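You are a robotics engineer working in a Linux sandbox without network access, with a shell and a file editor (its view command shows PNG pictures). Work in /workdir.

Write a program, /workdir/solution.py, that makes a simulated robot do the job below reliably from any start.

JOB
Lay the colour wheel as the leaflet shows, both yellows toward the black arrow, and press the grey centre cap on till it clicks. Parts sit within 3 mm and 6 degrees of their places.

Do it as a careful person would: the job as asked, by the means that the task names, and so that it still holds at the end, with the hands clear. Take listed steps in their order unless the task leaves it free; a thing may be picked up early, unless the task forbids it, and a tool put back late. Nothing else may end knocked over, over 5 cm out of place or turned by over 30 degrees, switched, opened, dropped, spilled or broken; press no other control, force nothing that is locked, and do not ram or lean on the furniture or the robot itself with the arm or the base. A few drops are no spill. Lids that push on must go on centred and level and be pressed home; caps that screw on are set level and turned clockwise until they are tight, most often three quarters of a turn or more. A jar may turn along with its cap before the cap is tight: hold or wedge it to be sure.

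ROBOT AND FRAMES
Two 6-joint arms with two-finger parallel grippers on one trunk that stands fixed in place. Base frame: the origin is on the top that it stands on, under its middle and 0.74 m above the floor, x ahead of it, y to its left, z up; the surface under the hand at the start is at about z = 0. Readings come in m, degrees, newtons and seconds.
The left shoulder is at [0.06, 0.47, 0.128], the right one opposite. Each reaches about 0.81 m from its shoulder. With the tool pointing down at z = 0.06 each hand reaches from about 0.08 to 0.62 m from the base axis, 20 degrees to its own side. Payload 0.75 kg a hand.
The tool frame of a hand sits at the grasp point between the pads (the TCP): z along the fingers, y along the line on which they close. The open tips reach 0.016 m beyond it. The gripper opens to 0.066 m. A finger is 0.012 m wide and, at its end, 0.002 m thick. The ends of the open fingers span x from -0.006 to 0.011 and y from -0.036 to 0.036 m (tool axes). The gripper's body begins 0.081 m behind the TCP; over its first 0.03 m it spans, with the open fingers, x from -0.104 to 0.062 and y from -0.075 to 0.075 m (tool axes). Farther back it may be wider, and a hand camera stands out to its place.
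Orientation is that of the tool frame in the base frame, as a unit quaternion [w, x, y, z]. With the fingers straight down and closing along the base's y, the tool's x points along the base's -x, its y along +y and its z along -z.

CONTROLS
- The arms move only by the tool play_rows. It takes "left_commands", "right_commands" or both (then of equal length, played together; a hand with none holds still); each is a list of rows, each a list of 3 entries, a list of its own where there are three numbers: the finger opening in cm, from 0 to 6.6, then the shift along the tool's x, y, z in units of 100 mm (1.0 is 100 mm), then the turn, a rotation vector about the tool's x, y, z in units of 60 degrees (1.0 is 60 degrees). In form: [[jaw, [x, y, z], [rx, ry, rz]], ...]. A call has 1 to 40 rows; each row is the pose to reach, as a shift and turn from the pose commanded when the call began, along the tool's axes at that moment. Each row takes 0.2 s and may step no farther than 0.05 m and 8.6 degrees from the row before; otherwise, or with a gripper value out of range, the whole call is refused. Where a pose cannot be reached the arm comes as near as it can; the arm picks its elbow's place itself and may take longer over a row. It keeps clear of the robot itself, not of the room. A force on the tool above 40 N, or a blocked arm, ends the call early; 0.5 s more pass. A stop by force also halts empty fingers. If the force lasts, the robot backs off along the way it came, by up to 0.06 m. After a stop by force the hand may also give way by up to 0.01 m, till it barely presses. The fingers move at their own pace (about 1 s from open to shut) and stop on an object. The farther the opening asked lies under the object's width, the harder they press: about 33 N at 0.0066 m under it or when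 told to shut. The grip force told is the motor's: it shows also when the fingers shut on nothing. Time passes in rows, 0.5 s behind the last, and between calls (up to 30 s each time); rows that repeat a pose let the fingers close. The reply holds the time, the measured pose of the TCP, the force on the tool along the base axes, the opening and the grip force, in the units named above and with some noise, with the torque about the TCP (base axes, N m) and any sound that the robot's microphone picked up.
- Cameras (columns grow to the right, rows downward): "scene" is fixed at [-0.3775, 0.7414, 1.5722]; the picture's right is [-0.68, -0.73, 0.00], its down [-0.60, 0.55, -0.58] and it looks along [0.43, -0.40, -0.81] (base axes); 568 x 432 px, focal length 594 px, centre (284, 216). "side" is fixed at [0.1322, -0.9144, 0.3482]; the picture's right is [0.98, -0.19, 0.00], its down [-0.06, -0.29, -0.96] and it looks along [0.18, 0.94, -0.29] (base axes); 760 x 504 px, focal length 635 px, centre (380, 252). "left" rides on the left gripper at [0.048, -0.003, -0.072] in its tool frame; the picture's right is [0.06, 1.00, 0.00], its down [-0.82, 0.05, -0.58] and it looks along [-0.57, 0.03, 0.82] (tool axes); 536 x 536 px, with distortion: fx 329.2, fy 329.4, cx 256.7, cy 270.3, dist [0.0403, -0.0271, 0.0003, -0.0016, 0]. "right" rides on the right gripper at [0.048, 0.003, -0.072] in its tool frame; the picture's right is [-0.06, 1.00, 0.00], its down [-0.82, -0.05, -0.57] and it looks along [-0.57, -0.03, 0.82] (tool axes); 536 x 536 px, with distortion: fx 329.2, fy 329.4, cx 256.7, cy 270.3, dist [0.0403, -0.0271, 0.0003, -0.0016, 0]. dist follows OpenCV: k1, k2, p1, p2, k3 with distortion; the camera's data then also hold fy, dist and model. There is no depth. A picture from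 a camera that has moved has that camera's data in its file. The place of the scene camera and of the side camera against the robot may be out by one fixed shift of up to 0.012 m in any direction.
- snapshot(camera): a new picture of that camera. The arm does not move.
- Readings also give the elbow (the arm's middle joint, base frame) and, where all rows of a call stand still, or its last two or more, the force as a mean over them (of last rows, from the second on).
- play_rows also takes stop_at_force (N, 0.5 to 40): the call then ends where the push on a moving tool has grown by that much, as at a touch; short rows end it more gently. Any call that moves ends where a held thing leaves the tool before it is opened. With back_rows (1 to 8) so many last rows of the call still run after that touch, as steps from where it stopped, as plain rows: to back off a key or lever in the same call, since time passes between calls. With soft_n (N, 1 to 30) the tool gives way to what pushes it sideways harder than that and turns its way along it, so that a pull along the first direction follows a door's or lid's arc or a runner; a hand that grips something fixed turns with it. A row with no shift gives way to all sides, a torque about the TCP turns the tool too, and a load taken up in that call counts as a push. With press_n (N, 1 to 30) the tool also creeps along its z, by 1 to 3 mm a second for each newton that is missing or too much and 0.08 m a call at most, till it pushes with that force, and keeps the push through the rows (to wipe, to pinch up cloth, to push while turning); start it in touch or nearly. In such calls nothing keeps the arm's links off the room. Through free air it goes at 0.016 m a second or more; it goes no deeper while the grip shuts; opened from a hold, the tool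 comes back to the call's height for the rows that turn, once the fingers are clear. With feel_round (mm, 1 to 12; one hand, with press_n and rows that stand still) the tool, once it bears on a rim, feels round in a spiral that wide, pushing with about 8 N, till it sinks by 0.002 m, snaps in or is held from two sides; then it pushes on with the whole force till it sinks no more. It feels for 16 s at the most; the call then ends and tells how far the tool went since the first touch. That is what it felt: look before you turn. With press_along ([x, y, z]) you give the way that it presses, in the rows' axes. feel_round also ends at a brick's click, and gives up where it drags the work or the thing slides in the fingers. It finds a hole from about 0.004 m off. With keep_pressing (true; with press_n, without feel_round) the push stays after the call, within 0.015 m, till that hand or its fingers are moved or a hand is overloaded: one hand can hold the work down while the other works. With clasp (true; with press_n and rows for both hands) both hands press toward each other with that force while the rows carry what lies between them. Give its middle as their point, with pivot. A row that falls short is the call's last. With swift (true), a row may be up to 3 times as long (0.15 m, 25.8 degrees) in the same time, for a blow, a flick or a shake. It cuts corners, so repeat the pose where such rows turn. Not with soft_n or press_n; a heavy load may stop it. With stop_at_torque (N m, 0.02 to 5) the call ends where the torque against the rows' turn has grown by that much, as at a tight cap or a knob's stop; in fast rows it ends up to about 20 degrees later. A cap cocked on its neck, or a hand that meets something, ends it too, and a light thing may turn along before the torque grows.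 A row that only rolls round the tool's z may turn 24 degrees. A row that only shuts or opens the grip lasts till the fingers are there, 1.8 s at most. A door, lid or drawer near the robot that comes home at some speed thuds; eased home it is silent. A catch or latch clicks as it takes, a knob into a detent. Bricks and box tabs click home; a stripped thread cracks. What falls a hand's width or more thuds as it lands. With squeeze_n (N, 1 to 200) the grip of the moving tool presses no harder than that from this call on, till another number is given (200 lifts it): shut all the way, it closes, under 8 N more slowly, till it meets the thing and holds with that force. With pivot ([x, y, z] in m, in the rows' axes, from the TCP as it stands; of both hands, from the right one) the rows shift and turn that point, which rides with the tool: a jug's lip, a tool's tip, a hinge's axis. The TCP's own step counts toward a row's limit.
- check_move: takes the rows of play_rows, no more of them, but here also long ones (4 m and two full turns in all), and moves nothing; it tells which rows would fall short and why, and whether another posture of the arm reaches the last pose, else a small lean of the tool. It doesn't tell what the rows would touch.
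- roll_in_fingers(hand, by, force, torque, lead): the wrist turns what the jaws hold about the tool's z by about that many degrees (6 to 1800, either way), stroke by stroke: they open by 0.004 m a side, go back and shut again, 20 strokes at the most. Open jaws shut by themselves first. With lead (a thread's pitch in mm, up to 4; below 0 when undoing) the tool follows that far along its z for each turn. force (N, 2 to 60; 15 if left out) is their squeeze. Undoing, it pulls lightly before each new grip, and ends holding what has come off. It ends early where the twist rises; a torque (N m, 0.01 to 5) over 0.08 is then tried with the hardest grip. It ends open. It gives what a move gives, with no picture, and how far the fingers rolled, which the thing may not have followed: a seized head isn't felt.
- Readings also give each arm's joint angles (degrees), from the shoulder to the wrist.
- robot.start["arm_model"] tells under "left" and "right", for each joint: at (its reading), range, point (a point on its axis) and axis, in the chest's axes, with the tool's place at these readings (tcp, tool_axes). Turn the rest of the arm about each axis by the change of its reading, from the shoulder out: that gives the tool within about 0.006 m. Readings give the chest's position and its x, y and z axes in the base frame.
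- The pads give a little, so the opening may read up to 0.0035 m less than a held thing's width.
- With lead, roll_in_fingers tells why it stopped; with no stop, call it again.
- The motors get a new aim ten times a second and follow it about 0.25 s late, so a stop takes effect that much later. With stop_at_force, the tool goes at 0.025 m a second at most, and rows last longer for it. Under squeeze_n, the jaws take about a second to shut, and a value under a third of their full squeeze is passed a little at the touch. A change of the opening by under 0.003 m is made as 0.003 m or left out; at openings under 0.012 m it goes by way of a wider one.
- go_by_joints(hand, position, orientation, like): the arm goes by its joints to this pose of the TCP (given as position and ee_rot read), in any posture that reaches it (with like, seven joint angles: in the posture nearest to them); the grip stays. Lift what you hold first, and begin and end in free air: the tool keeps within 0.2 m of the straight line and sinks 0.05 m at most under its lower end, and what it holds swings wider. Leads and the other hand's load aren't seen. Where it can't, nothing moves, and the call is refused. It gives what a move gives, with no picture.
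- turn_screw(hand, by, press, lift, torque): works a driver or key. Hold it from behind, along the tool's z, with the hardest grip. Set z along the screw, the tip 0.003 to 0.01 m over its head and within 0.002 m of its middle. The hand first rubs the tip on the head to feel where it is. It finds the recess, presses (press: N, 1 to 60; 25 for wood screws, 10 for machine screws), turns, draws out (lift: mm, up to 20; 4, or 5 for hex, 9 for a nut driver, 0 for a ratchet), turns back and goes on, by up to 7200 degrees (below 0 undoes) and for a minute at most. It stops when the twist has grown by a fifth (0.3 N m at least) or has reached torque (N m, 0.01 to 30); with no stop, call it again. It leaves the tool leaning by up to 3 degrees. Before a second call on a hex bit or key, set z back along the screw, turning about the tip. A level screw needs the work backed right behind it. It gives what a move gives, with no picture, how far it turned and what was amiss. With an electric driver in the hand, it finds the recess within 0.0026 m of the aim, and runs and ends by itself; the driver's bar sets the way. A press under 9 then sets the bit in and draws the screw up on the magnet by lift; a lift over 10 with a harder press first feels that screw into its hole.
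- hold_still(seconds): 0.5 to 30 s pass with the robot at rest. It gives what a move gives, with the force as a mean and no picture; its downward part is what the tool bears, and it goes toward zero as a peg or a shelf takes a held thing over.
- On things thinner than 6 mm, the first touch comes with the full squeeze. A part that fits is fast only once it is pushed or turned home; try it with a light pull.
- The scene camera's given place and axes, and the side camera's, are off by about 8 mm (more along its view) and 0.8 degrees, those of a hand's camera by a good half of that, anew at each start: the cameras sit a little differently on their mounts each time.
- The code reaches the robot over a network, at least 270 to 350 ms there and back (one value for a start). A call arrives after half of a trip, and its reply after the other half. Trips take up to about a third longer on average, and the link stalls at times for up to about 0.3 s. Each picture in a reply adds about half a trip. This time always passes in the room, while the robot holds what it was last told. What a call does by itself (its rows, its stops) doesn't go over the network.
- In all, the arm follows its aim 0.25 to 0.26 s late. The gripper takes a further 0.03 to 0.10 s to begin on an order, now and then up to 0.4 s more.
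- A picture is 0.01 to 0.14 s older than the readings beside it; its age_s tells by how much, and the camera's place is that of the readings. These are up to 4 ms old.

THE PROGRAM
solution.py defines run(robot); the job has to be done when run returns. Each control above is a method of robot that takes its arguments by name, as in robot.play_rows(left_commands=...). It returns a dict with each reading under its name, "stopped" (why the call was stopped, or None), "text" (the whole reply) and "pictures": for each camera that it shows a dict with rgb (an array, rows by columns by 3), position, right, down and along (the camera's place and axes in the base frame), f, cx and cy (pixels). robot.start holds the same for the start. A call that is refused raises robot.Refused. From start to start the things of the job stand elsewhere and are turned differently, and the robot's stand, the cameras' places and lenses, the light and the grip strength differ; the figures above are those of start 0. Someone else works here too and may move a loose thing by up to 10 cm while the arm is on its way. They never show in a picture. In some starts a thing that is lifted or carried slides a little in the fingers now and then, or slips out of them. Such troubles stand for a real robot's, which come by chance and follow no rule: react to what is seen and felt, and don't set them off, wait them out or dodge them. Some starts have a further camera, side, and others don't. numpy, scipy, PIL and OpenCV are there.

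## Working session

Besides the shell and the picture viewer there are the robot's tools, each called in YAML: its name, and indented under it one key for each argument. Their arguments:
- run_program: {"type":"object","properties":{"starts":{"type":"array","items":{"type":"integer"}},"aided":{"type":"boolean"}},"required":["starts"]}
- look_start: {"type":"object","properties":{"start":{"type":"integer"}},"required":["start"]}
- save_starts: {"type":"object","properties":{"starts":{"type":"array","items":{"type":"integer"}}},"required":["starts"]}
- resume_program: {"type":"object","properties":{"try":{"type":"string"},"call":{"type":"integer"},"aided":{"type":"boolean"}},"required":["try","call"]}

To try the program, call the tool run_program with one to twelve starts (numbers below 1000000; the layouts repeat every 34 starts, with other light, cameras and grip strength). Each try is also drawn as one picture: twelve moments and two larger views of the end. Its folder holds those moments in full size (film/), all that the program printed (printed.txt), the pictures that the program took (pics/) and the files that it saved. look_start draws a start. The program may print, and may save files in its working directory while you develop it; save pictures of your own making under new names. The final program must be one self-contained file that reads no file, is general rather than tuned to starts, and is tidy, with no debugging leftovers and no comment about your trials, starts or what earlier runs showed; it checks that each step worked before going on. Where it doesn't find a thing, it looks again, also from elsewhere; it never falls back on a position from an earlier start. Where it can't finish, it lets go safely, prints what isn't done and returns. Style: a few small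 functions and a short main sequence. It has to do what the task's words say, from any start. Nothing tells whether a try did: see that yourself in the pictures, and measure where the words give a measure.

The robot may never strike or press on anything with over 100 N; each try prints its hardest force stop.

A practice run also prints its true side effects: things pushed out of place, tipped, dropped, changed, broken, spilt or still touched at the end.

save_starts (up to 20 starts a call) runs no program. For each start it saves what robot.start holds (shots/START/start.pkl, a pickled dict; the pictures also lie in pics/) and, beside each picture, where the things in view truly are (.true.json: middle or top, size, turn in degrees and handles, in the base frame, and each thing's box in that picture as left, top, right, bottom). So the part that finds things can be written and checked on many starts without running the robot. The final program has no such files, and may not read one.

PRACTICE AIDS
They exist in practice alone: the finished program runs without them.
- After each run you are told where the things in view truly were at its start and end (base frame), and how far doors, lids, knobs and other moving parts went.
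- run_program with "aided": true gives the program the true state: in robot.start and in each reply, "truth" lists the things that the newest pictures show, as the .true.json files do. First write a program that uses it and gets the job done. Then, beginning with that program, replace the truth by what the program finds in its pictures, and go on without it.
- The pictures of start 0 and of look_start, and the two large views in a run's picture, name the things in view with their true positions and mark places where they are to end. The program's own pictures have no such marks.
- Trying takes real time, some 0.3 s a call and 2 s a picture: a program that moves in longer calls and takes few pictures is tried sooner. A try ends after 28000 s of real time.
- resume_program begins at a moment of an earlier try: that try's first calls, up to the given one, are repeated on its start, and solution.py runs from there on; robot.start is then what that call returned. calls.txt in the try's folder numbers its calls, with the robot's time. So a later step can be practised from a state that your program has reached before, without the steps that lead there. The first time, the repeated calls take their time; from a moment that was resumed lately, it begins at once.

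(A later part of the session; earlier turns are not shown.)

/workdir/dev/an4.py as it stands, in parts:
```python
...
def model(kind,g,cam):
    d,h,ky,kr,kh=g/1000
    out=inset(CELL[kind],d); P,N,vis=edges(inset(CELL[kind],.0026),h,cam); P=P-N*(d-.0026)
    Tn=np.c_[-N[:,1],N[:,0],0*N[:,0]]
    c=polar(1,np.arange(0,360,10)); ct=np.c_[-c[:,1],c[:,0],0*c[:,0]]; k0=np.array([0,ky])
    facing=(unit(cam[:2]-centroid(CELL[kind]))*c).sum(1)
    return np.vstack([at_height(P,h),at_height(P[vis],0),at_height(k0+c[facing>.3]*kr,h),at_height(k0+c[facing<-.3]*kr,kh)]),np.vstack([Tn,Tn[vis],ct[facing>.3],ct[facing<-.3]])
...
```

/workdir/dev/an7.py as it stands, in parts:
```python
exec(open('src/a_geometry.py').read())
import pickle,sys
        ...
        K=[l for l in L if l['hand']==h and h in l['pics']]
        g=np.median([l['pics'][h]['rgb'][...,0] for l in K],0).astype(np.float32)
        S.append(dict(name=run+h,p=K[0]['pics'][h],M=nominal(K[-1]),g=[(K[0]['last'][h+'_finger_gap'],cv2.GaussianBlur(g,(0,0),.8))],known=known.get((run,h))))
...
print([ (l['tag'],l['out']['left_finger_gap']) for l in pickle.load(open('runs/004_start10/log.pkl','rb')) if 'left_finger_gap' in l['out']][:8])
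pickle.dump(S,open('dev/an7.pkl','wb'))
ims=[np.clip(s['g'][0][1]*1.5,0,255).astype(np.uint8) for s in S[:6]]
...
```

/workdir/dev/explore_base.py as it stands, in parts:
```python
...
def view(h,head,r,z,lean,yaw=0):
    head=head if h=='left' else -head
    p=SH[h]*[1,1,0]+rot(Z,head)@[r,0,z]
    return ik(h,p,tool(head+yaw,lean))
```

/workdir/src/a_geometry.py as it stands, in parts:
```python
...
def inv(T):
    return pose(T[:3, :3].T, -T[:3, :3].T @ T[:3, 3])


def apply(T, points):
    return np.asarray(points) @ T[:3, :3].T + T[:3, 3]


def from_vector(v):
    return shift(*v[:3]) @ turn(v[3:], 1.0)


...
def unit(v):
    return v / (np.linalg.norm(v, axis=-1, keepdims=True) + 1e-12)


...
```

View /workdir/v/b.jpg

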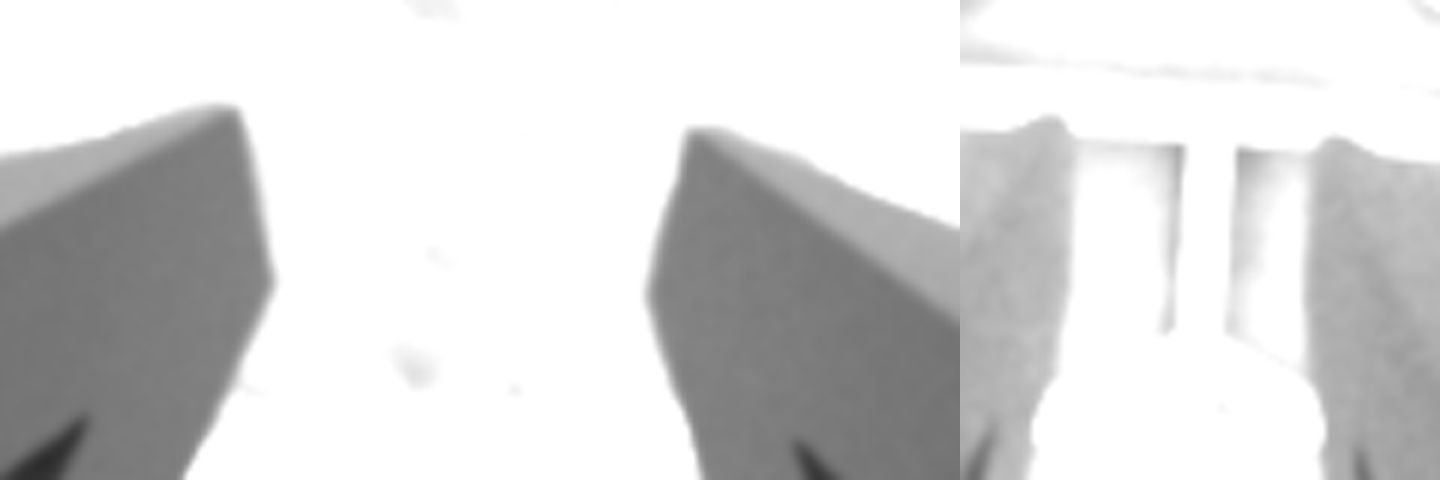

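```bash
cd /workdir; cat > src/c_camera.py <<'E'
# ---------------------------------------------------------------- pictures

class View:
    """A hand camera's picture, the place it was taken from and the pixels that the fingers hide."""

    def __init__(self, picture, place, fingers=()):
        self.lens, self.place = picture, place
        self.rgb = cv2.GaussianBlur(picture["rgb"].astype(np.float32), (0, 0), 0.8)
        self.pale = self.rgb.min(2)
        self.hidden = np.ones(self.pale.shape, np.uint8)
        self.hidden[3:-3, 3:-3] = 0
        for finger in fingers:
            self.hidden = self.blot(self.hidden, self.project(finger), 9)

    def project(self, points):
        P = apply(inv(self.place), points)
        x, y = (P[..., i] / np.maximum(P[..., 2], 1e-3) for i in (0, 1))
        k1, k2, p1, p2, _ = self.lens["dist"]
        r = np.minimum(x * x + y * y, 2.0)
        a, b = np.clip(x, -1.5, 1.5), np.clip(y, -1.5, 1.5)
        u = x * (1 + k1 * r + k2 * r * r) + 2 * p1 * a * b + p2 * (r + 2 * a * a)
        v = y * (1 + k1 * r + k2 * r * r) + 2 * p2 * a * b + p1 * (r + 2 * b * b)
        pixels = np.stack([u * self.lens["f"] + self.lens["cx"], v * self.lens["fy"] + self.lens["cy"]], -1)
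        return np.clip(pixels, -9000, 9000).astype(np.float32)

    @staticmethod
    def blot(mask, polygon, margin):
        corners = [np.round(polygon).astype(np.int32)]
        return cv2.polylines(cv2.fillPoly(mask.copy(), corners, 1), corners, True, 1, margin)

    def shows(self, points, solids=()):
        """Which points lie in the picture, clear of the fingers and of these convex solids."""
        mask = self.hidden
        for solid in solids:
            mask = self.blot(mask, cv2.convexHull(self.project(solid))[:, 0], 4)
        u, v = np.moveaxis(np.round(self.project(points)).astype(int), -1, 0)
        return mask[v.clip(0, mask.shape[0] - 1), u.clip(0, mask.shape[1] - 1)] == 0

    def eye(self, T):
        """The camera's position in the frame T."""
        return apply(inv(T), self.place[:3, 3])

    def colours(self, points):
        return sample(self.rgb, self.project(points)[None])[0]

    def from_above(self, image, T, half, pixel):
        """The xy plane of T drawn to scale (columns along x, rows along y), and where it is seen."""
        steps = np.arange(-round(half / pixel), round(half / pixel) + 1) * pixel
        x, y = np.meshgrid(steps, steps)
        points = apply(T, np.dstack([x, y, 0 * x]))
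        return sample(image, self.project(points)), self.shows(points)


def sample(image, pixels):
    pixels = np.ascontiguousarray(pixels, np.float32)
    return cv2.remap(image, pixels, None, cv2.INTER_LINEAR, borderMode=cv2.BORDER_REPLICATE)


def find_edges(view, image, edges, reach):
    """For edges (point, direction), the nearest clear step in the image within reach pixels.

    In a grey image the step has to go to dark on the edge's left. Gives the steps' pixels, the
    edges' normals in the picture and whether a step was found."""
    start = view.project(edges[:, :3]).astype(float)
    along = unit(view.project(edges[:, :3] + 5e-4 * edges[:, 3:]) - start)
    left = np.c_[along[:, 1], -along[:, 0]]
    s = np.arange(-reach - 1, reach + 1.01, 0.5)
    line = start[:, None] + left[:, None] * s[:, None]
    profile = sum(sample(image, line + k * along[:, None]) for k in (-1.5, 0, 1.5)) / 3
    step = profile[:, :-2] - profile[:, 2:]
    step = np.linalg.norm(step, axis=2) if image.ndim == 3 else step
    before, here, after, s = step[:, :-2], step[:, 1:-1], step[:, 2:], s[2:-2]
    merit = np.where((here >= before) & (here >= after), here, 0) * np.exp(-0.7 * (s / reach) ** 2)
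    best = np.arange(len(start)), merit.argmax(1)
    bend = np.minimum(before[best] - 2 * here[best] + after[best], -1e-6)
    offset = s[best[1]] + np.clip(0.25 * (before[best] - after[best]) / bend, -0.5, 0.5)
    return start + left * offset[:, None], left, merit[best] > 2.5


def fit(view, image, guess, model, leeway, reaches=(6, 4, 2.5, 1.5)):
    """The pose near the guess that lays a model's edges on the picture's, and the share that fits.

    model(T) gives the edges to be seen at pose T. leeway holds how far the guess may be off:
    sideways and in height (m), in tilt and in yaw (degrees)."""
    scale = np.repeat(leeway, (2, 1, 2, 1))
    change, share = np.zeros(6), 0.0
    for reach in reaches:
        T = guess @ from_vector(change * scale)
        edges = model(T)
        if len(edges) < 12:
            return guess, 0.0
        placed = np.c_[apply(T, edges[:, :3]), edges[:, 3:] @ T[:3, :3].T]
        steps, normals, found = find_edges(view, image, placed, reach)

        def misses(c):
            return ((view.project(apply(guess @ from_vector(c * scale), edges[:, :3])) - steps) * normals).sum(1)

        J = np.stack([(misses(change + 0.05 * e) - misses(change - 0.05 * e)) / 0.1 for e in np.eye(6)], 1)
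        for _ in range(5):
            miss = misses(change)
            weight = found / (1 + (4 * miss / reach) ** 2) ** 2 / (0.4 + reach / 3) ** 2
            change -= np.linalg.solve(J.T @ (J * weight[:, None]) + np.eye(6), J.T @ (weight * miss) + change)
        share = np.mean(found & (abs(misses(change)) < 0.8))
    return guess @ from_vector(change * scale), share


E
cat > dev/an8.py <<'E'
exec(open('src/a_geometry.py').read()); exec(open('src/c_camera.py').read())
import pickle
np.set_printoptions(precision=2,suppress=True,linewidth=200)
S=pickle.load(open('dev/an7.pkl','rb'))
# finger: outer far(x,y,z fixed), tip outer, tip inner top, tip inner bottom, lower far
def chain(g):
    return np.array([[g[0],g[1],-10],[g[2],g[3],16],[g[2],g[4],16],[g[5],g[4],16],[g[6],g[7],-25]])/1000
def edges(g,gap):
    c=chain(g); out=[]
    for side in(1,-1):
        p=(c+[0,gap/2,0])*[1,side,1]
        for a,b,n in((p[0],p[1],12),(p[2],p[3],8),(p[3],p[4],16)):
            s=(np.arange(n)+1)/(n+1); out.append(np.c_[a+np.outer(s,b-a),np.tile(unit(b-a)*side,(n,1))])
    return np.vstack(out)
g=np.array([8,12,6,1.5,0,-4,-8,1.])
def mount(s,c): return s['M']@from_vector(np.r_[c[:3]/1000,c[3:]])
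C=np.array([s['known'] or np.zeros(6) for s in S],float)
active=[0]
for stage,reach in enumerate((30,20,12,8,5,3,-1,40,30,20,12,8,5,3,2,2)):
    if reach<0: active=list(range(len(S))); continue
    obs=[]
    for i in active:
        s=S[i]; v=View(s['p'],mount(s,C[i]))
        for gap,im in s['g']:
            if gap==0: continue
            obs.append((i,gap)+find_edges(v,np.minimum(im,90),edges(g,gap),reach))
    V={i:View(S[i]['p'],np.eye(4)) for i in active}
    def res(x,raw=False):
        gg=x[:8]; CC=x[8:].reshape(-1,6); r=[]
        for i,gap,st,n,ok in obs:
            v=V[i]; v.place=mount(S[i],CC[active.index(i)])
            m=((v.project(edges(gg,gap)[:,:3])-st)*n).sum(1)*ok; r.append(m/np.sqrt(1+(m/reach*4)**2)/.7)
        if raw: return r
        for i,c in zip(active,CC):
            r.append((c-S[i]['known'])/[1,1,1,.1,.1,.1] if S[i]['known'] else c/[3,3,5,.4,.4,.4])
        return np.concatenate(r+[(gg-g)/(5 if stage<6 or stage>11 else .05)])
    x=np.r_[g,C[active].ravel()]
    for it in range(4):
        r0=res(x); J=np.stack([(res(x+.05*e)-r0)/.05 for e in np.eye(len(x))],1); x=x-np.linalg.lstsq(J,r0,rcond=None)[0]
    g=x[:8]; C[active]=x[8:].reshape(-1,6)
    print(reach,g,np.median(abs(np.concatenate(res(x,True))))*.7)
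for s,c in zip(S,C): print(s['name'],c,s['known'])
print(np.mean(res(x,True),0)*.7)
ims=[]
for s,c in list(zip(S,C))[:3]:
  for gap,im in s['g']:
    v=View(s['p'],mount(s,c)); im=cv2.cvtColor(np.clip(im*1.5,0,255).astype(np.uint8),cv2.COLOR_GRAY2BGR)
    for a in v.project(edges(g,gap)[:,:3]): cv2.circle(im,(int(round(a[0])),int(round(a[1]))),1,(0,255,0),-1)
    ims.append(im[150:])
cv2.imwrite('v/a.jpg',np.vstack([np.hstack(ims[:3]),np.hstack(ims[3:6])]))
E
time python dev/an8.py
```

```text
30 [ -7.56  27.51 -16.42  34.21  -0.03  -0.04 -13.24   3.83] 0.81163259484229
20 [-10.48  29.12  12.7    4.99  -0.77  -0.25 -16.58   4.19] 0.11501077811122178
12 [ -7.96  29.7    1.21  16.63   0.15  -1.52 -16.49   4.51] 0.3564588338463199
8 [ -7.33  35.1   -6.77  22.87  -0.07  -1.08 -16.52   4.54] 0.2181442725884602
5 [ -5.84  29.68  -0.78  25.99  -0.12  -1.23 -16.91   4.6 ] 0.03199335175616673
3 [ -6.53  31.89  -3.06  27.45  -0.06  -0.85 -16.43   4.61] 0.1276429547087677
40 [ -5.54  32.81  -3.46  27.1   -0.63  -0.97 -16.88   3.68] 1.2343040978801911
30 [ -4.48  33.54  -4.34  26.37  -0.6   -0.92 -17.09   3.42] 0.2996923097419011
20 [ -3.89  33.87  -4.84  26.02  -0.74  -0.97 -17.11   3.5 ] 0.2712752972511512
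12 [ -3.63  34.    -5.04  25.89  -0.77  -0.99 -17.12   3.58] 0.11654821943921853
8 [ -3.5   34.05  -5.13  25.83  -0.78  -1.01 -17.13   3.65] 0.08020342229291536
5 [  5.65  20.08   2.35  14.27  -1.01   0.38 -16.54   3.84] 0.07611349188025938
3 [ 10.14  10.31   4.76   8.8   -0.34  -0.64 -17.26   4.32] 0.16185811324319552
2 [  8.79  12.06   5.21   7.48   0.08  -1.28 -17.26   4.37] 0.14145955633903212
2 [ 10.19   8.98   5.66   6.11   0.23  -1.5  -18.33   4.97] 0.09918916369849395
005_start10left [ 5.01  0.2  -4.95 -0.03  0.18 -0.05] [4.16, -2.54, -2.71, -0.04, 0.08, -0.05]
005_start10right [-2.2  -3.22 -0.33 -0.65 -0.06  0.11] [-2.43, -3.07, -1.48, -0.81, -0.14, 0.04]
005_start12left [-0.62  1.55 -3.59  0.21 -0.    0.13] [-0.69, 0.41, -3.89, 0.21, -0.03, 0.11]
005_start12right [ -0.55  -4.01 -14.55  -0.3   -0.42  -0.3 ] [-0.45, -4.9, -13.63, -0.29, -0.47, -0.3]
006_start32left [ 6.58  0.48 11.94  0.71  0.45 -0.12] None
006_start32right [-1.47 -1.09 -3.72  0.52  0.03 -0.27] None
006_start19left [-0.45  0.16  0.41 -0.   -0.01  0.  ] None
006_start19right [-1.4  -0.62 -3.06  0.96  0.68 -0.26] None
006_start24left [ 3.2  -0.42  3.78  0.03  0.16  0.01] None
006_start24right [ 1.57  3.26 -7.96  1.02  1.28 -0.33] None
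006_start8left [-0.27  0.24  1.88  0.94  0.38 -0.01] None
006_start8right [-2.6   4.68 -8.56  0.99  0.72  0.15] None
006_start17left [0.01 5.47 2.82 0.55 0.3  0.38] None
006_start17right [ 0.7   0.47  1.94  1.27  0.67 -0.14] None
[-0.1  -0.09 -0.1  -0.05 -0.08  0.02  0.01  0.   -0.01  0.02  0.07  0.06 -0.04 -0.05  0.04  0.02 -0.01 -0.02  0.01 -0.11 -0.03  0.08  0.05  0.03  0.02  0.05  0.04  0.07  0.08  0.07  0.07  0.08  0.08
  0.12  0.12  0.13 -0.04 -0.05 -0.04 -0.05  0.03  0.01  0.05  0.04 -0.   -0.03  0.03  0.04 -0.01  0.06  0.06  0.09  0.07  0.05  0.06  0.14  0.15  0.15  0.15  0.13  0.16  0.13  0.1   0.1   0.07  0.06
  0.05  0.06 -0.01  0.01 -0.02 -0.01]
real	0m13.042s
user	0m16.798s
sys	0m0.144s
```

View /workdir/v/a.jpg

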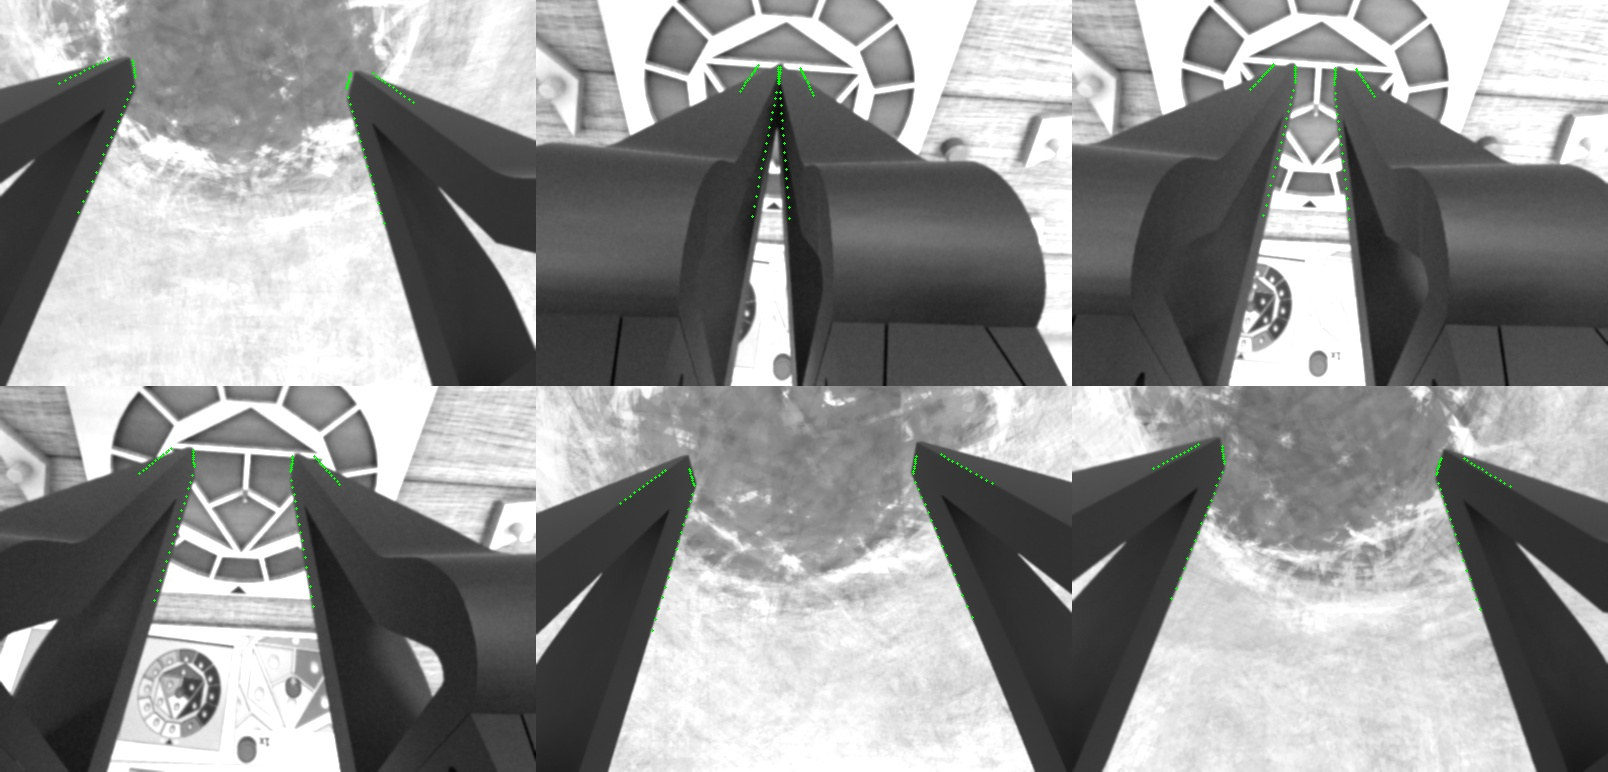

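```bash
cd /workdir; sed -i "s/g=np.median(\[l\['pics'\]\[h\]\['rgb'\]\[...,0\] for l in K\],0)/g=np.percentile([l['pics'][h]['rgb'][...,0] for l in K],80,axis=0)/" dev/an7.py; python dev/an7.py >/dev/null; sed -i "s/g=np.array(\[8,12,6,1.5,0,-4,-8,1.\])/g=np.array([12,17,6,1.5,0,-2,-14,3.])/; s/np.minimum(im,90)/im/; s#return np.concatenate(r+\[(gg-g)/(5 if stage<6 or stage>11 else .05)\])#return np.concatenate(r+[(gg-g)/(5 if stage<6 or stage>11 else .05),[(gg[3]-gg[4]-1.5)/.1]])#" dev/an8.py; python dev/an8.py | cut -c1-200
```

```text
30 [ 11.41  16.25   7.95   1.18  -0.39  -2.27 -17.31   3.91] 0.5886084053585029
20 [ 12.28  14.     7.68   1.39  -0.15  -2.53 -17.27   4.02] 0.24049608319460428
12 [ 12.47  13.58   7.61   1.42  -0.1   -2.52 -17.33   4.1 ] 0.13883088439868743
8 [ 12.63  13.35   7.65   1.4   -0.11  -2.4  -17.35   4.12] 0.1401990330540784
5 [ 12.74  13.06   7.61   1.4   -0.11  -2.41 -17.36   4.13] 0.11940820981152911
3 [ 12.59  12.93   7.43   1.4   -0.1   -2.55 -17.57   4.13] 0.11095808036350925
40 [ 12.56  12.97   7.41   1.39  -0.26  -2.48 -17.58   3.99] 0.46580570231112345
30 [ 12.54  12.94   7.47   1.4   -0.3   -2.47 -17.64   3.99] 0.12601061502815525
20 [ 12.53  12.96   7.47   1.37  -0.26  -2.44 -17.67   4.03] 0.11387929196283608
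12 [ 12.56  12.99   7.46   1.36  -0.21  -2.46 -17.68   4.07] 0.08336607580247608
8 [ 12.57  13.     7.46   1.35  -0.17  -2.48 -17.66   4.09] 0.06917909950865614
5 [ 12.17  12.93   7.03   1.39  -0.1   -2.95 -17.95   4.08] 0.06438549444079404
3 [ 12.52  11.78   7.06   1.46  -0.03  -2.94 -17.79   4.02] 0.07281099023582334
2 [ 13.36   8.11   6.64   1.54   0.05  -3.37 -18.14   4.04] 0.09606846059002552
2 [ 13.03   9.62   6.88   1.53   0.05  -3.11 -18.17   4.12] 0.08403637430036916
005_start10left [ 4.63 -0.47 -2.83  0.29  0.28 -0.04] [4.16, -2.54, -2.71, -0.04, 0.08, -0.05]
005_start10right [-1.94 -0.82 -0.55 -0.69 -0.12  0.07] [-2.43, -3.07, -1.48, -0.81, -0.14, 0.04]
005_start12left [-0.75  2.37 -2.35  0.28  0.03  0.14] [-0.69, 0.41, -3.89, 0.21, -0.03, 0.11]
005_start12right [ -0.45  -3.1  -13.68  -0.14  -0.46  -0.22] [-0.45, -4.9, -13.63, -0.29, -0.47, -0.3]
006_start32left [-2.88 -1.28 -2.96  0.04 -0.07  0.04] None
006_start32right [-2.17  2.72 -4.91  1.18  0.48 -0.09] None
006_start19left [ 0.05  0.8  -1.61  0.2   0.04  0.02] None
006_start19right [-1.26  2.37 -4.01  1.2   0.5  -0.5 ] None
006_start24left [ 0.03 -0.19  0.03 -0.01  0.06  0.08] None
006_start24right [0.83 2.11 0.37 0.4  0.48 0.19] None
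006_start8left [-0.86  2.73  0.85  0.99  0.64 -0.09] None
006_start8right [-2.54  6.98 -9.14  1.03  0.64 -0.13] None
006_start17left [-21.16  -3.19  -2.34   0.08  -0.7    0.08] None
006_start17right [1.81 2.12 1.85 1.12 0.21 0.44] None
[ 0.01  0.03  0.1   0.15  0.16  0.11  0.11  0.09  0.14  0.1   0.02  0.05 -0.07 -0.06 -0.03 -0.05 -0.04 -0.02  0.04 -0.02 -0.06 -0.08 -0.03 -0.08 -0.03 -0.    0.01  0.03  0.03  0.09  0.09  0.08  0.09
  0.08  0.08  0.09 -0.15 -0.12 -0.14 -0.14 -0.1  -0.05 -0.03 -0.02  0.    0.06  0.08  0.05  0.03  0.02  0.03  0.09  0.07  0.13  0.13  0.18  0.07  0.08  0.08  0.04  0.06  0.01  0.02  0.1   0.01 -0.
  0.01 -0.02 -0.    0.   -0.04  0.  ]
```

View /workdir/v/a.jpg

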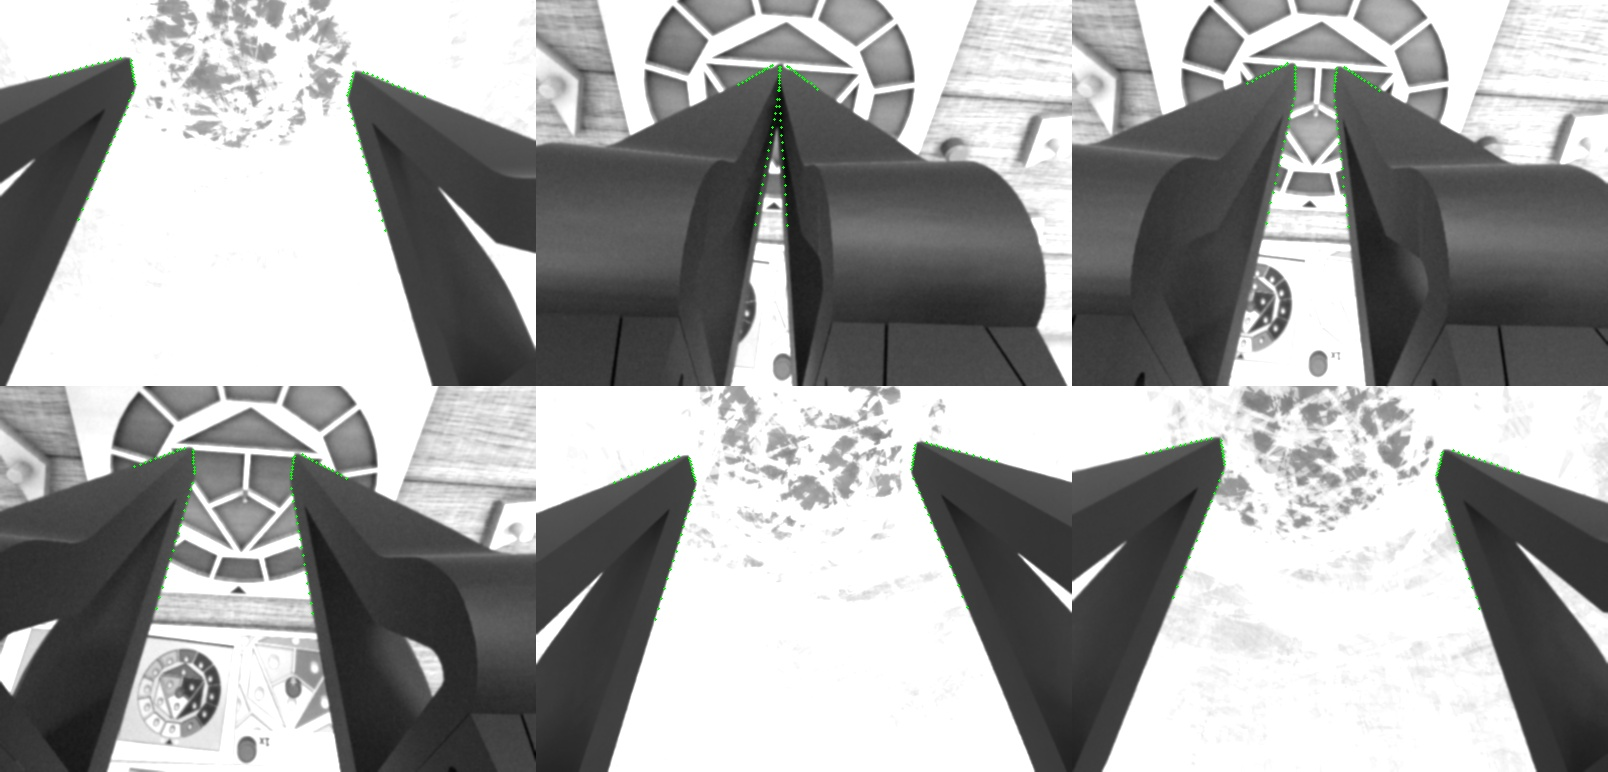

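```bash
cd /workdir; cat > dev/an9.py <<'E'
exec(open('src/a_geometry.py').read()); exec(open('src/c_camera.py').read())
import pickle
np.set_printoptions(precision=2,suppress=True,linewidth=200)
S=pickle.load(open('dev/an7.pkl','rb'))
def tips(bright):
    dark=(bright<0.5*np.median(bright[:150])).astype(np.uint8)
    n,lab,st,_=cv2.connectedComponentsWithStats(cv2.morphologyEx(dark,cv2.MORPH_OPEN,np.ones((3,3))))
    a,b=sorted(sorted(st[1:].tolist(),key=lambda s:-s[4])[:2])
    return np.array([a[0]+a[2]-.5,b[0]-.5,a[1]-.5,b[1]-.5])
for s in S:
    t=tips(s['g'][0][1])
    def pred(c):
        v=View(s['p'],s['M']@from_vector(np.r_[c[:3]/1000,c[3:]])); u=v.project(np.array([[-5,-33,16],[-5,33,16],[5,-33.5,16],[5,33.5,16]])/1000)
        return np.r_[u[:2,0],u[2:,1]].astype(float)
    if s['known']: print('   known resid',t-pred(np.array(s['known'])))
    c=least_squares(lambda c:np.r_[(pred(c)-t)/.7,c/[3,3,5,.4,.4,.4]],np.zeros(6)+.1,diff_step=.1,x_scale=1).x
    print(s['name'],t,c,pred(c)-t,s['known'])
E
python dev/an9.py
```

```text
   known resid [ -4.32  -0.4  -10.24  -8.8 ]
005_start10left [134.5 347.5 207.5 221.5] [ 4.59  0.03 -0.82  0.    0.19 -0.18] [ 0.01  0.06  0.14 -0.15] [4.16, -2.54, -2.71, -0.04, 0.08, -0.05]
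   known resid [ -4.49   1.43 -11.77 -13.31]
005_start10right [159.5 375.5 219.5 205.5] [-1.96  1.46  1.43 -0.04 -0.1   0.17] [-0.02 -0.01 -0.12  0.14] [-2.43, -3.07, -1.48, -0.81, -0.14, 0.04]
   known resid [ -3.61   3.23 -12.26 -11.85]
005_start12left [151.5 363.5 201.5 213.5] [-0.62  2.88 -0.54 -0.09 -0.04  0.13] [-0.02  0.01 -0.08  0.12] [-0.69, 0.41, -3.89, 0.21, -0.03, 0.11]
   known resid [-1.65  0.79 -7.82 -9.87]
005_start12right [164.5 361.5 230.5 218.5] [ -1.17  -1.62 -12.05   0.07  -0.06   0.14] [-0.14  0.12 -0.12  0.1 ] [-0.45, -4.9, -13.63, -0.29, -0.47, -0.3]
006_start32left [131.5 352.5 191.5 205.5] [ 4.4   4.67  3.6  -0.14  0.17 -0.05] [ 0.03  0.04  0.08 -0.01] None
006_start32right [155.5 363.5 216.5 204.5] [-1.11  1.81 -2.82 -0.05 -0.04 -0.01] [-0.05  0.03  0.02  0.01] None
006_start19left [112.5 341.5 215.5 228.5] [ 7.43 -1.37  6.73  0.03  0.25  0.02] [ 0.1   0.01 -0.01 -0.01] None
006_start19right [153.5 363.5 216.5 205.5] [-0.26  1.43 -2.02 -0.05  0.04 -0.3 ] [-0.02  0.01  0.24 -0.22] None
006_start24left [132.5 359.5 183.5 198.5] [ 2.58  6.39  6.48 -0.19  0.11 -0.1 ] [ 0.03  0.01  0.12 -0.03] None
006_start24right [140.5 343.5 208.5 194.5] [ 4.15  4.53 -5.81 -0.13  0.06  0.39] [-0.08  0.15 -0.27  0.34] None
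006_start8left [141.5 361.5 200.5 214.5] [ 0.12  2.33  2.89 -0.07  0.03 -0.15] [ 0.01 -0.01  0.13 -0.09] None
006_start8right [163.5 363.5 204.5 192.5] [-1.02  5.96 -7.02 -0.18 -0.02 -0.07] [-0.12  0.1   0.12 -0.01] None
006_start17left [143.5 368.5 182.5 196.5] [ 0.41  6.55  5.31 -0.2   0.02 -0.  ] [ 0.01 -0.    0.05  0.04] None
006_start17right [137.5 359.5 215.5 200.5] [ 2.3   1.55  3.61 -0.04  0.01  0.35] [ 0.02  0.01 -0.25  0.26] None
```

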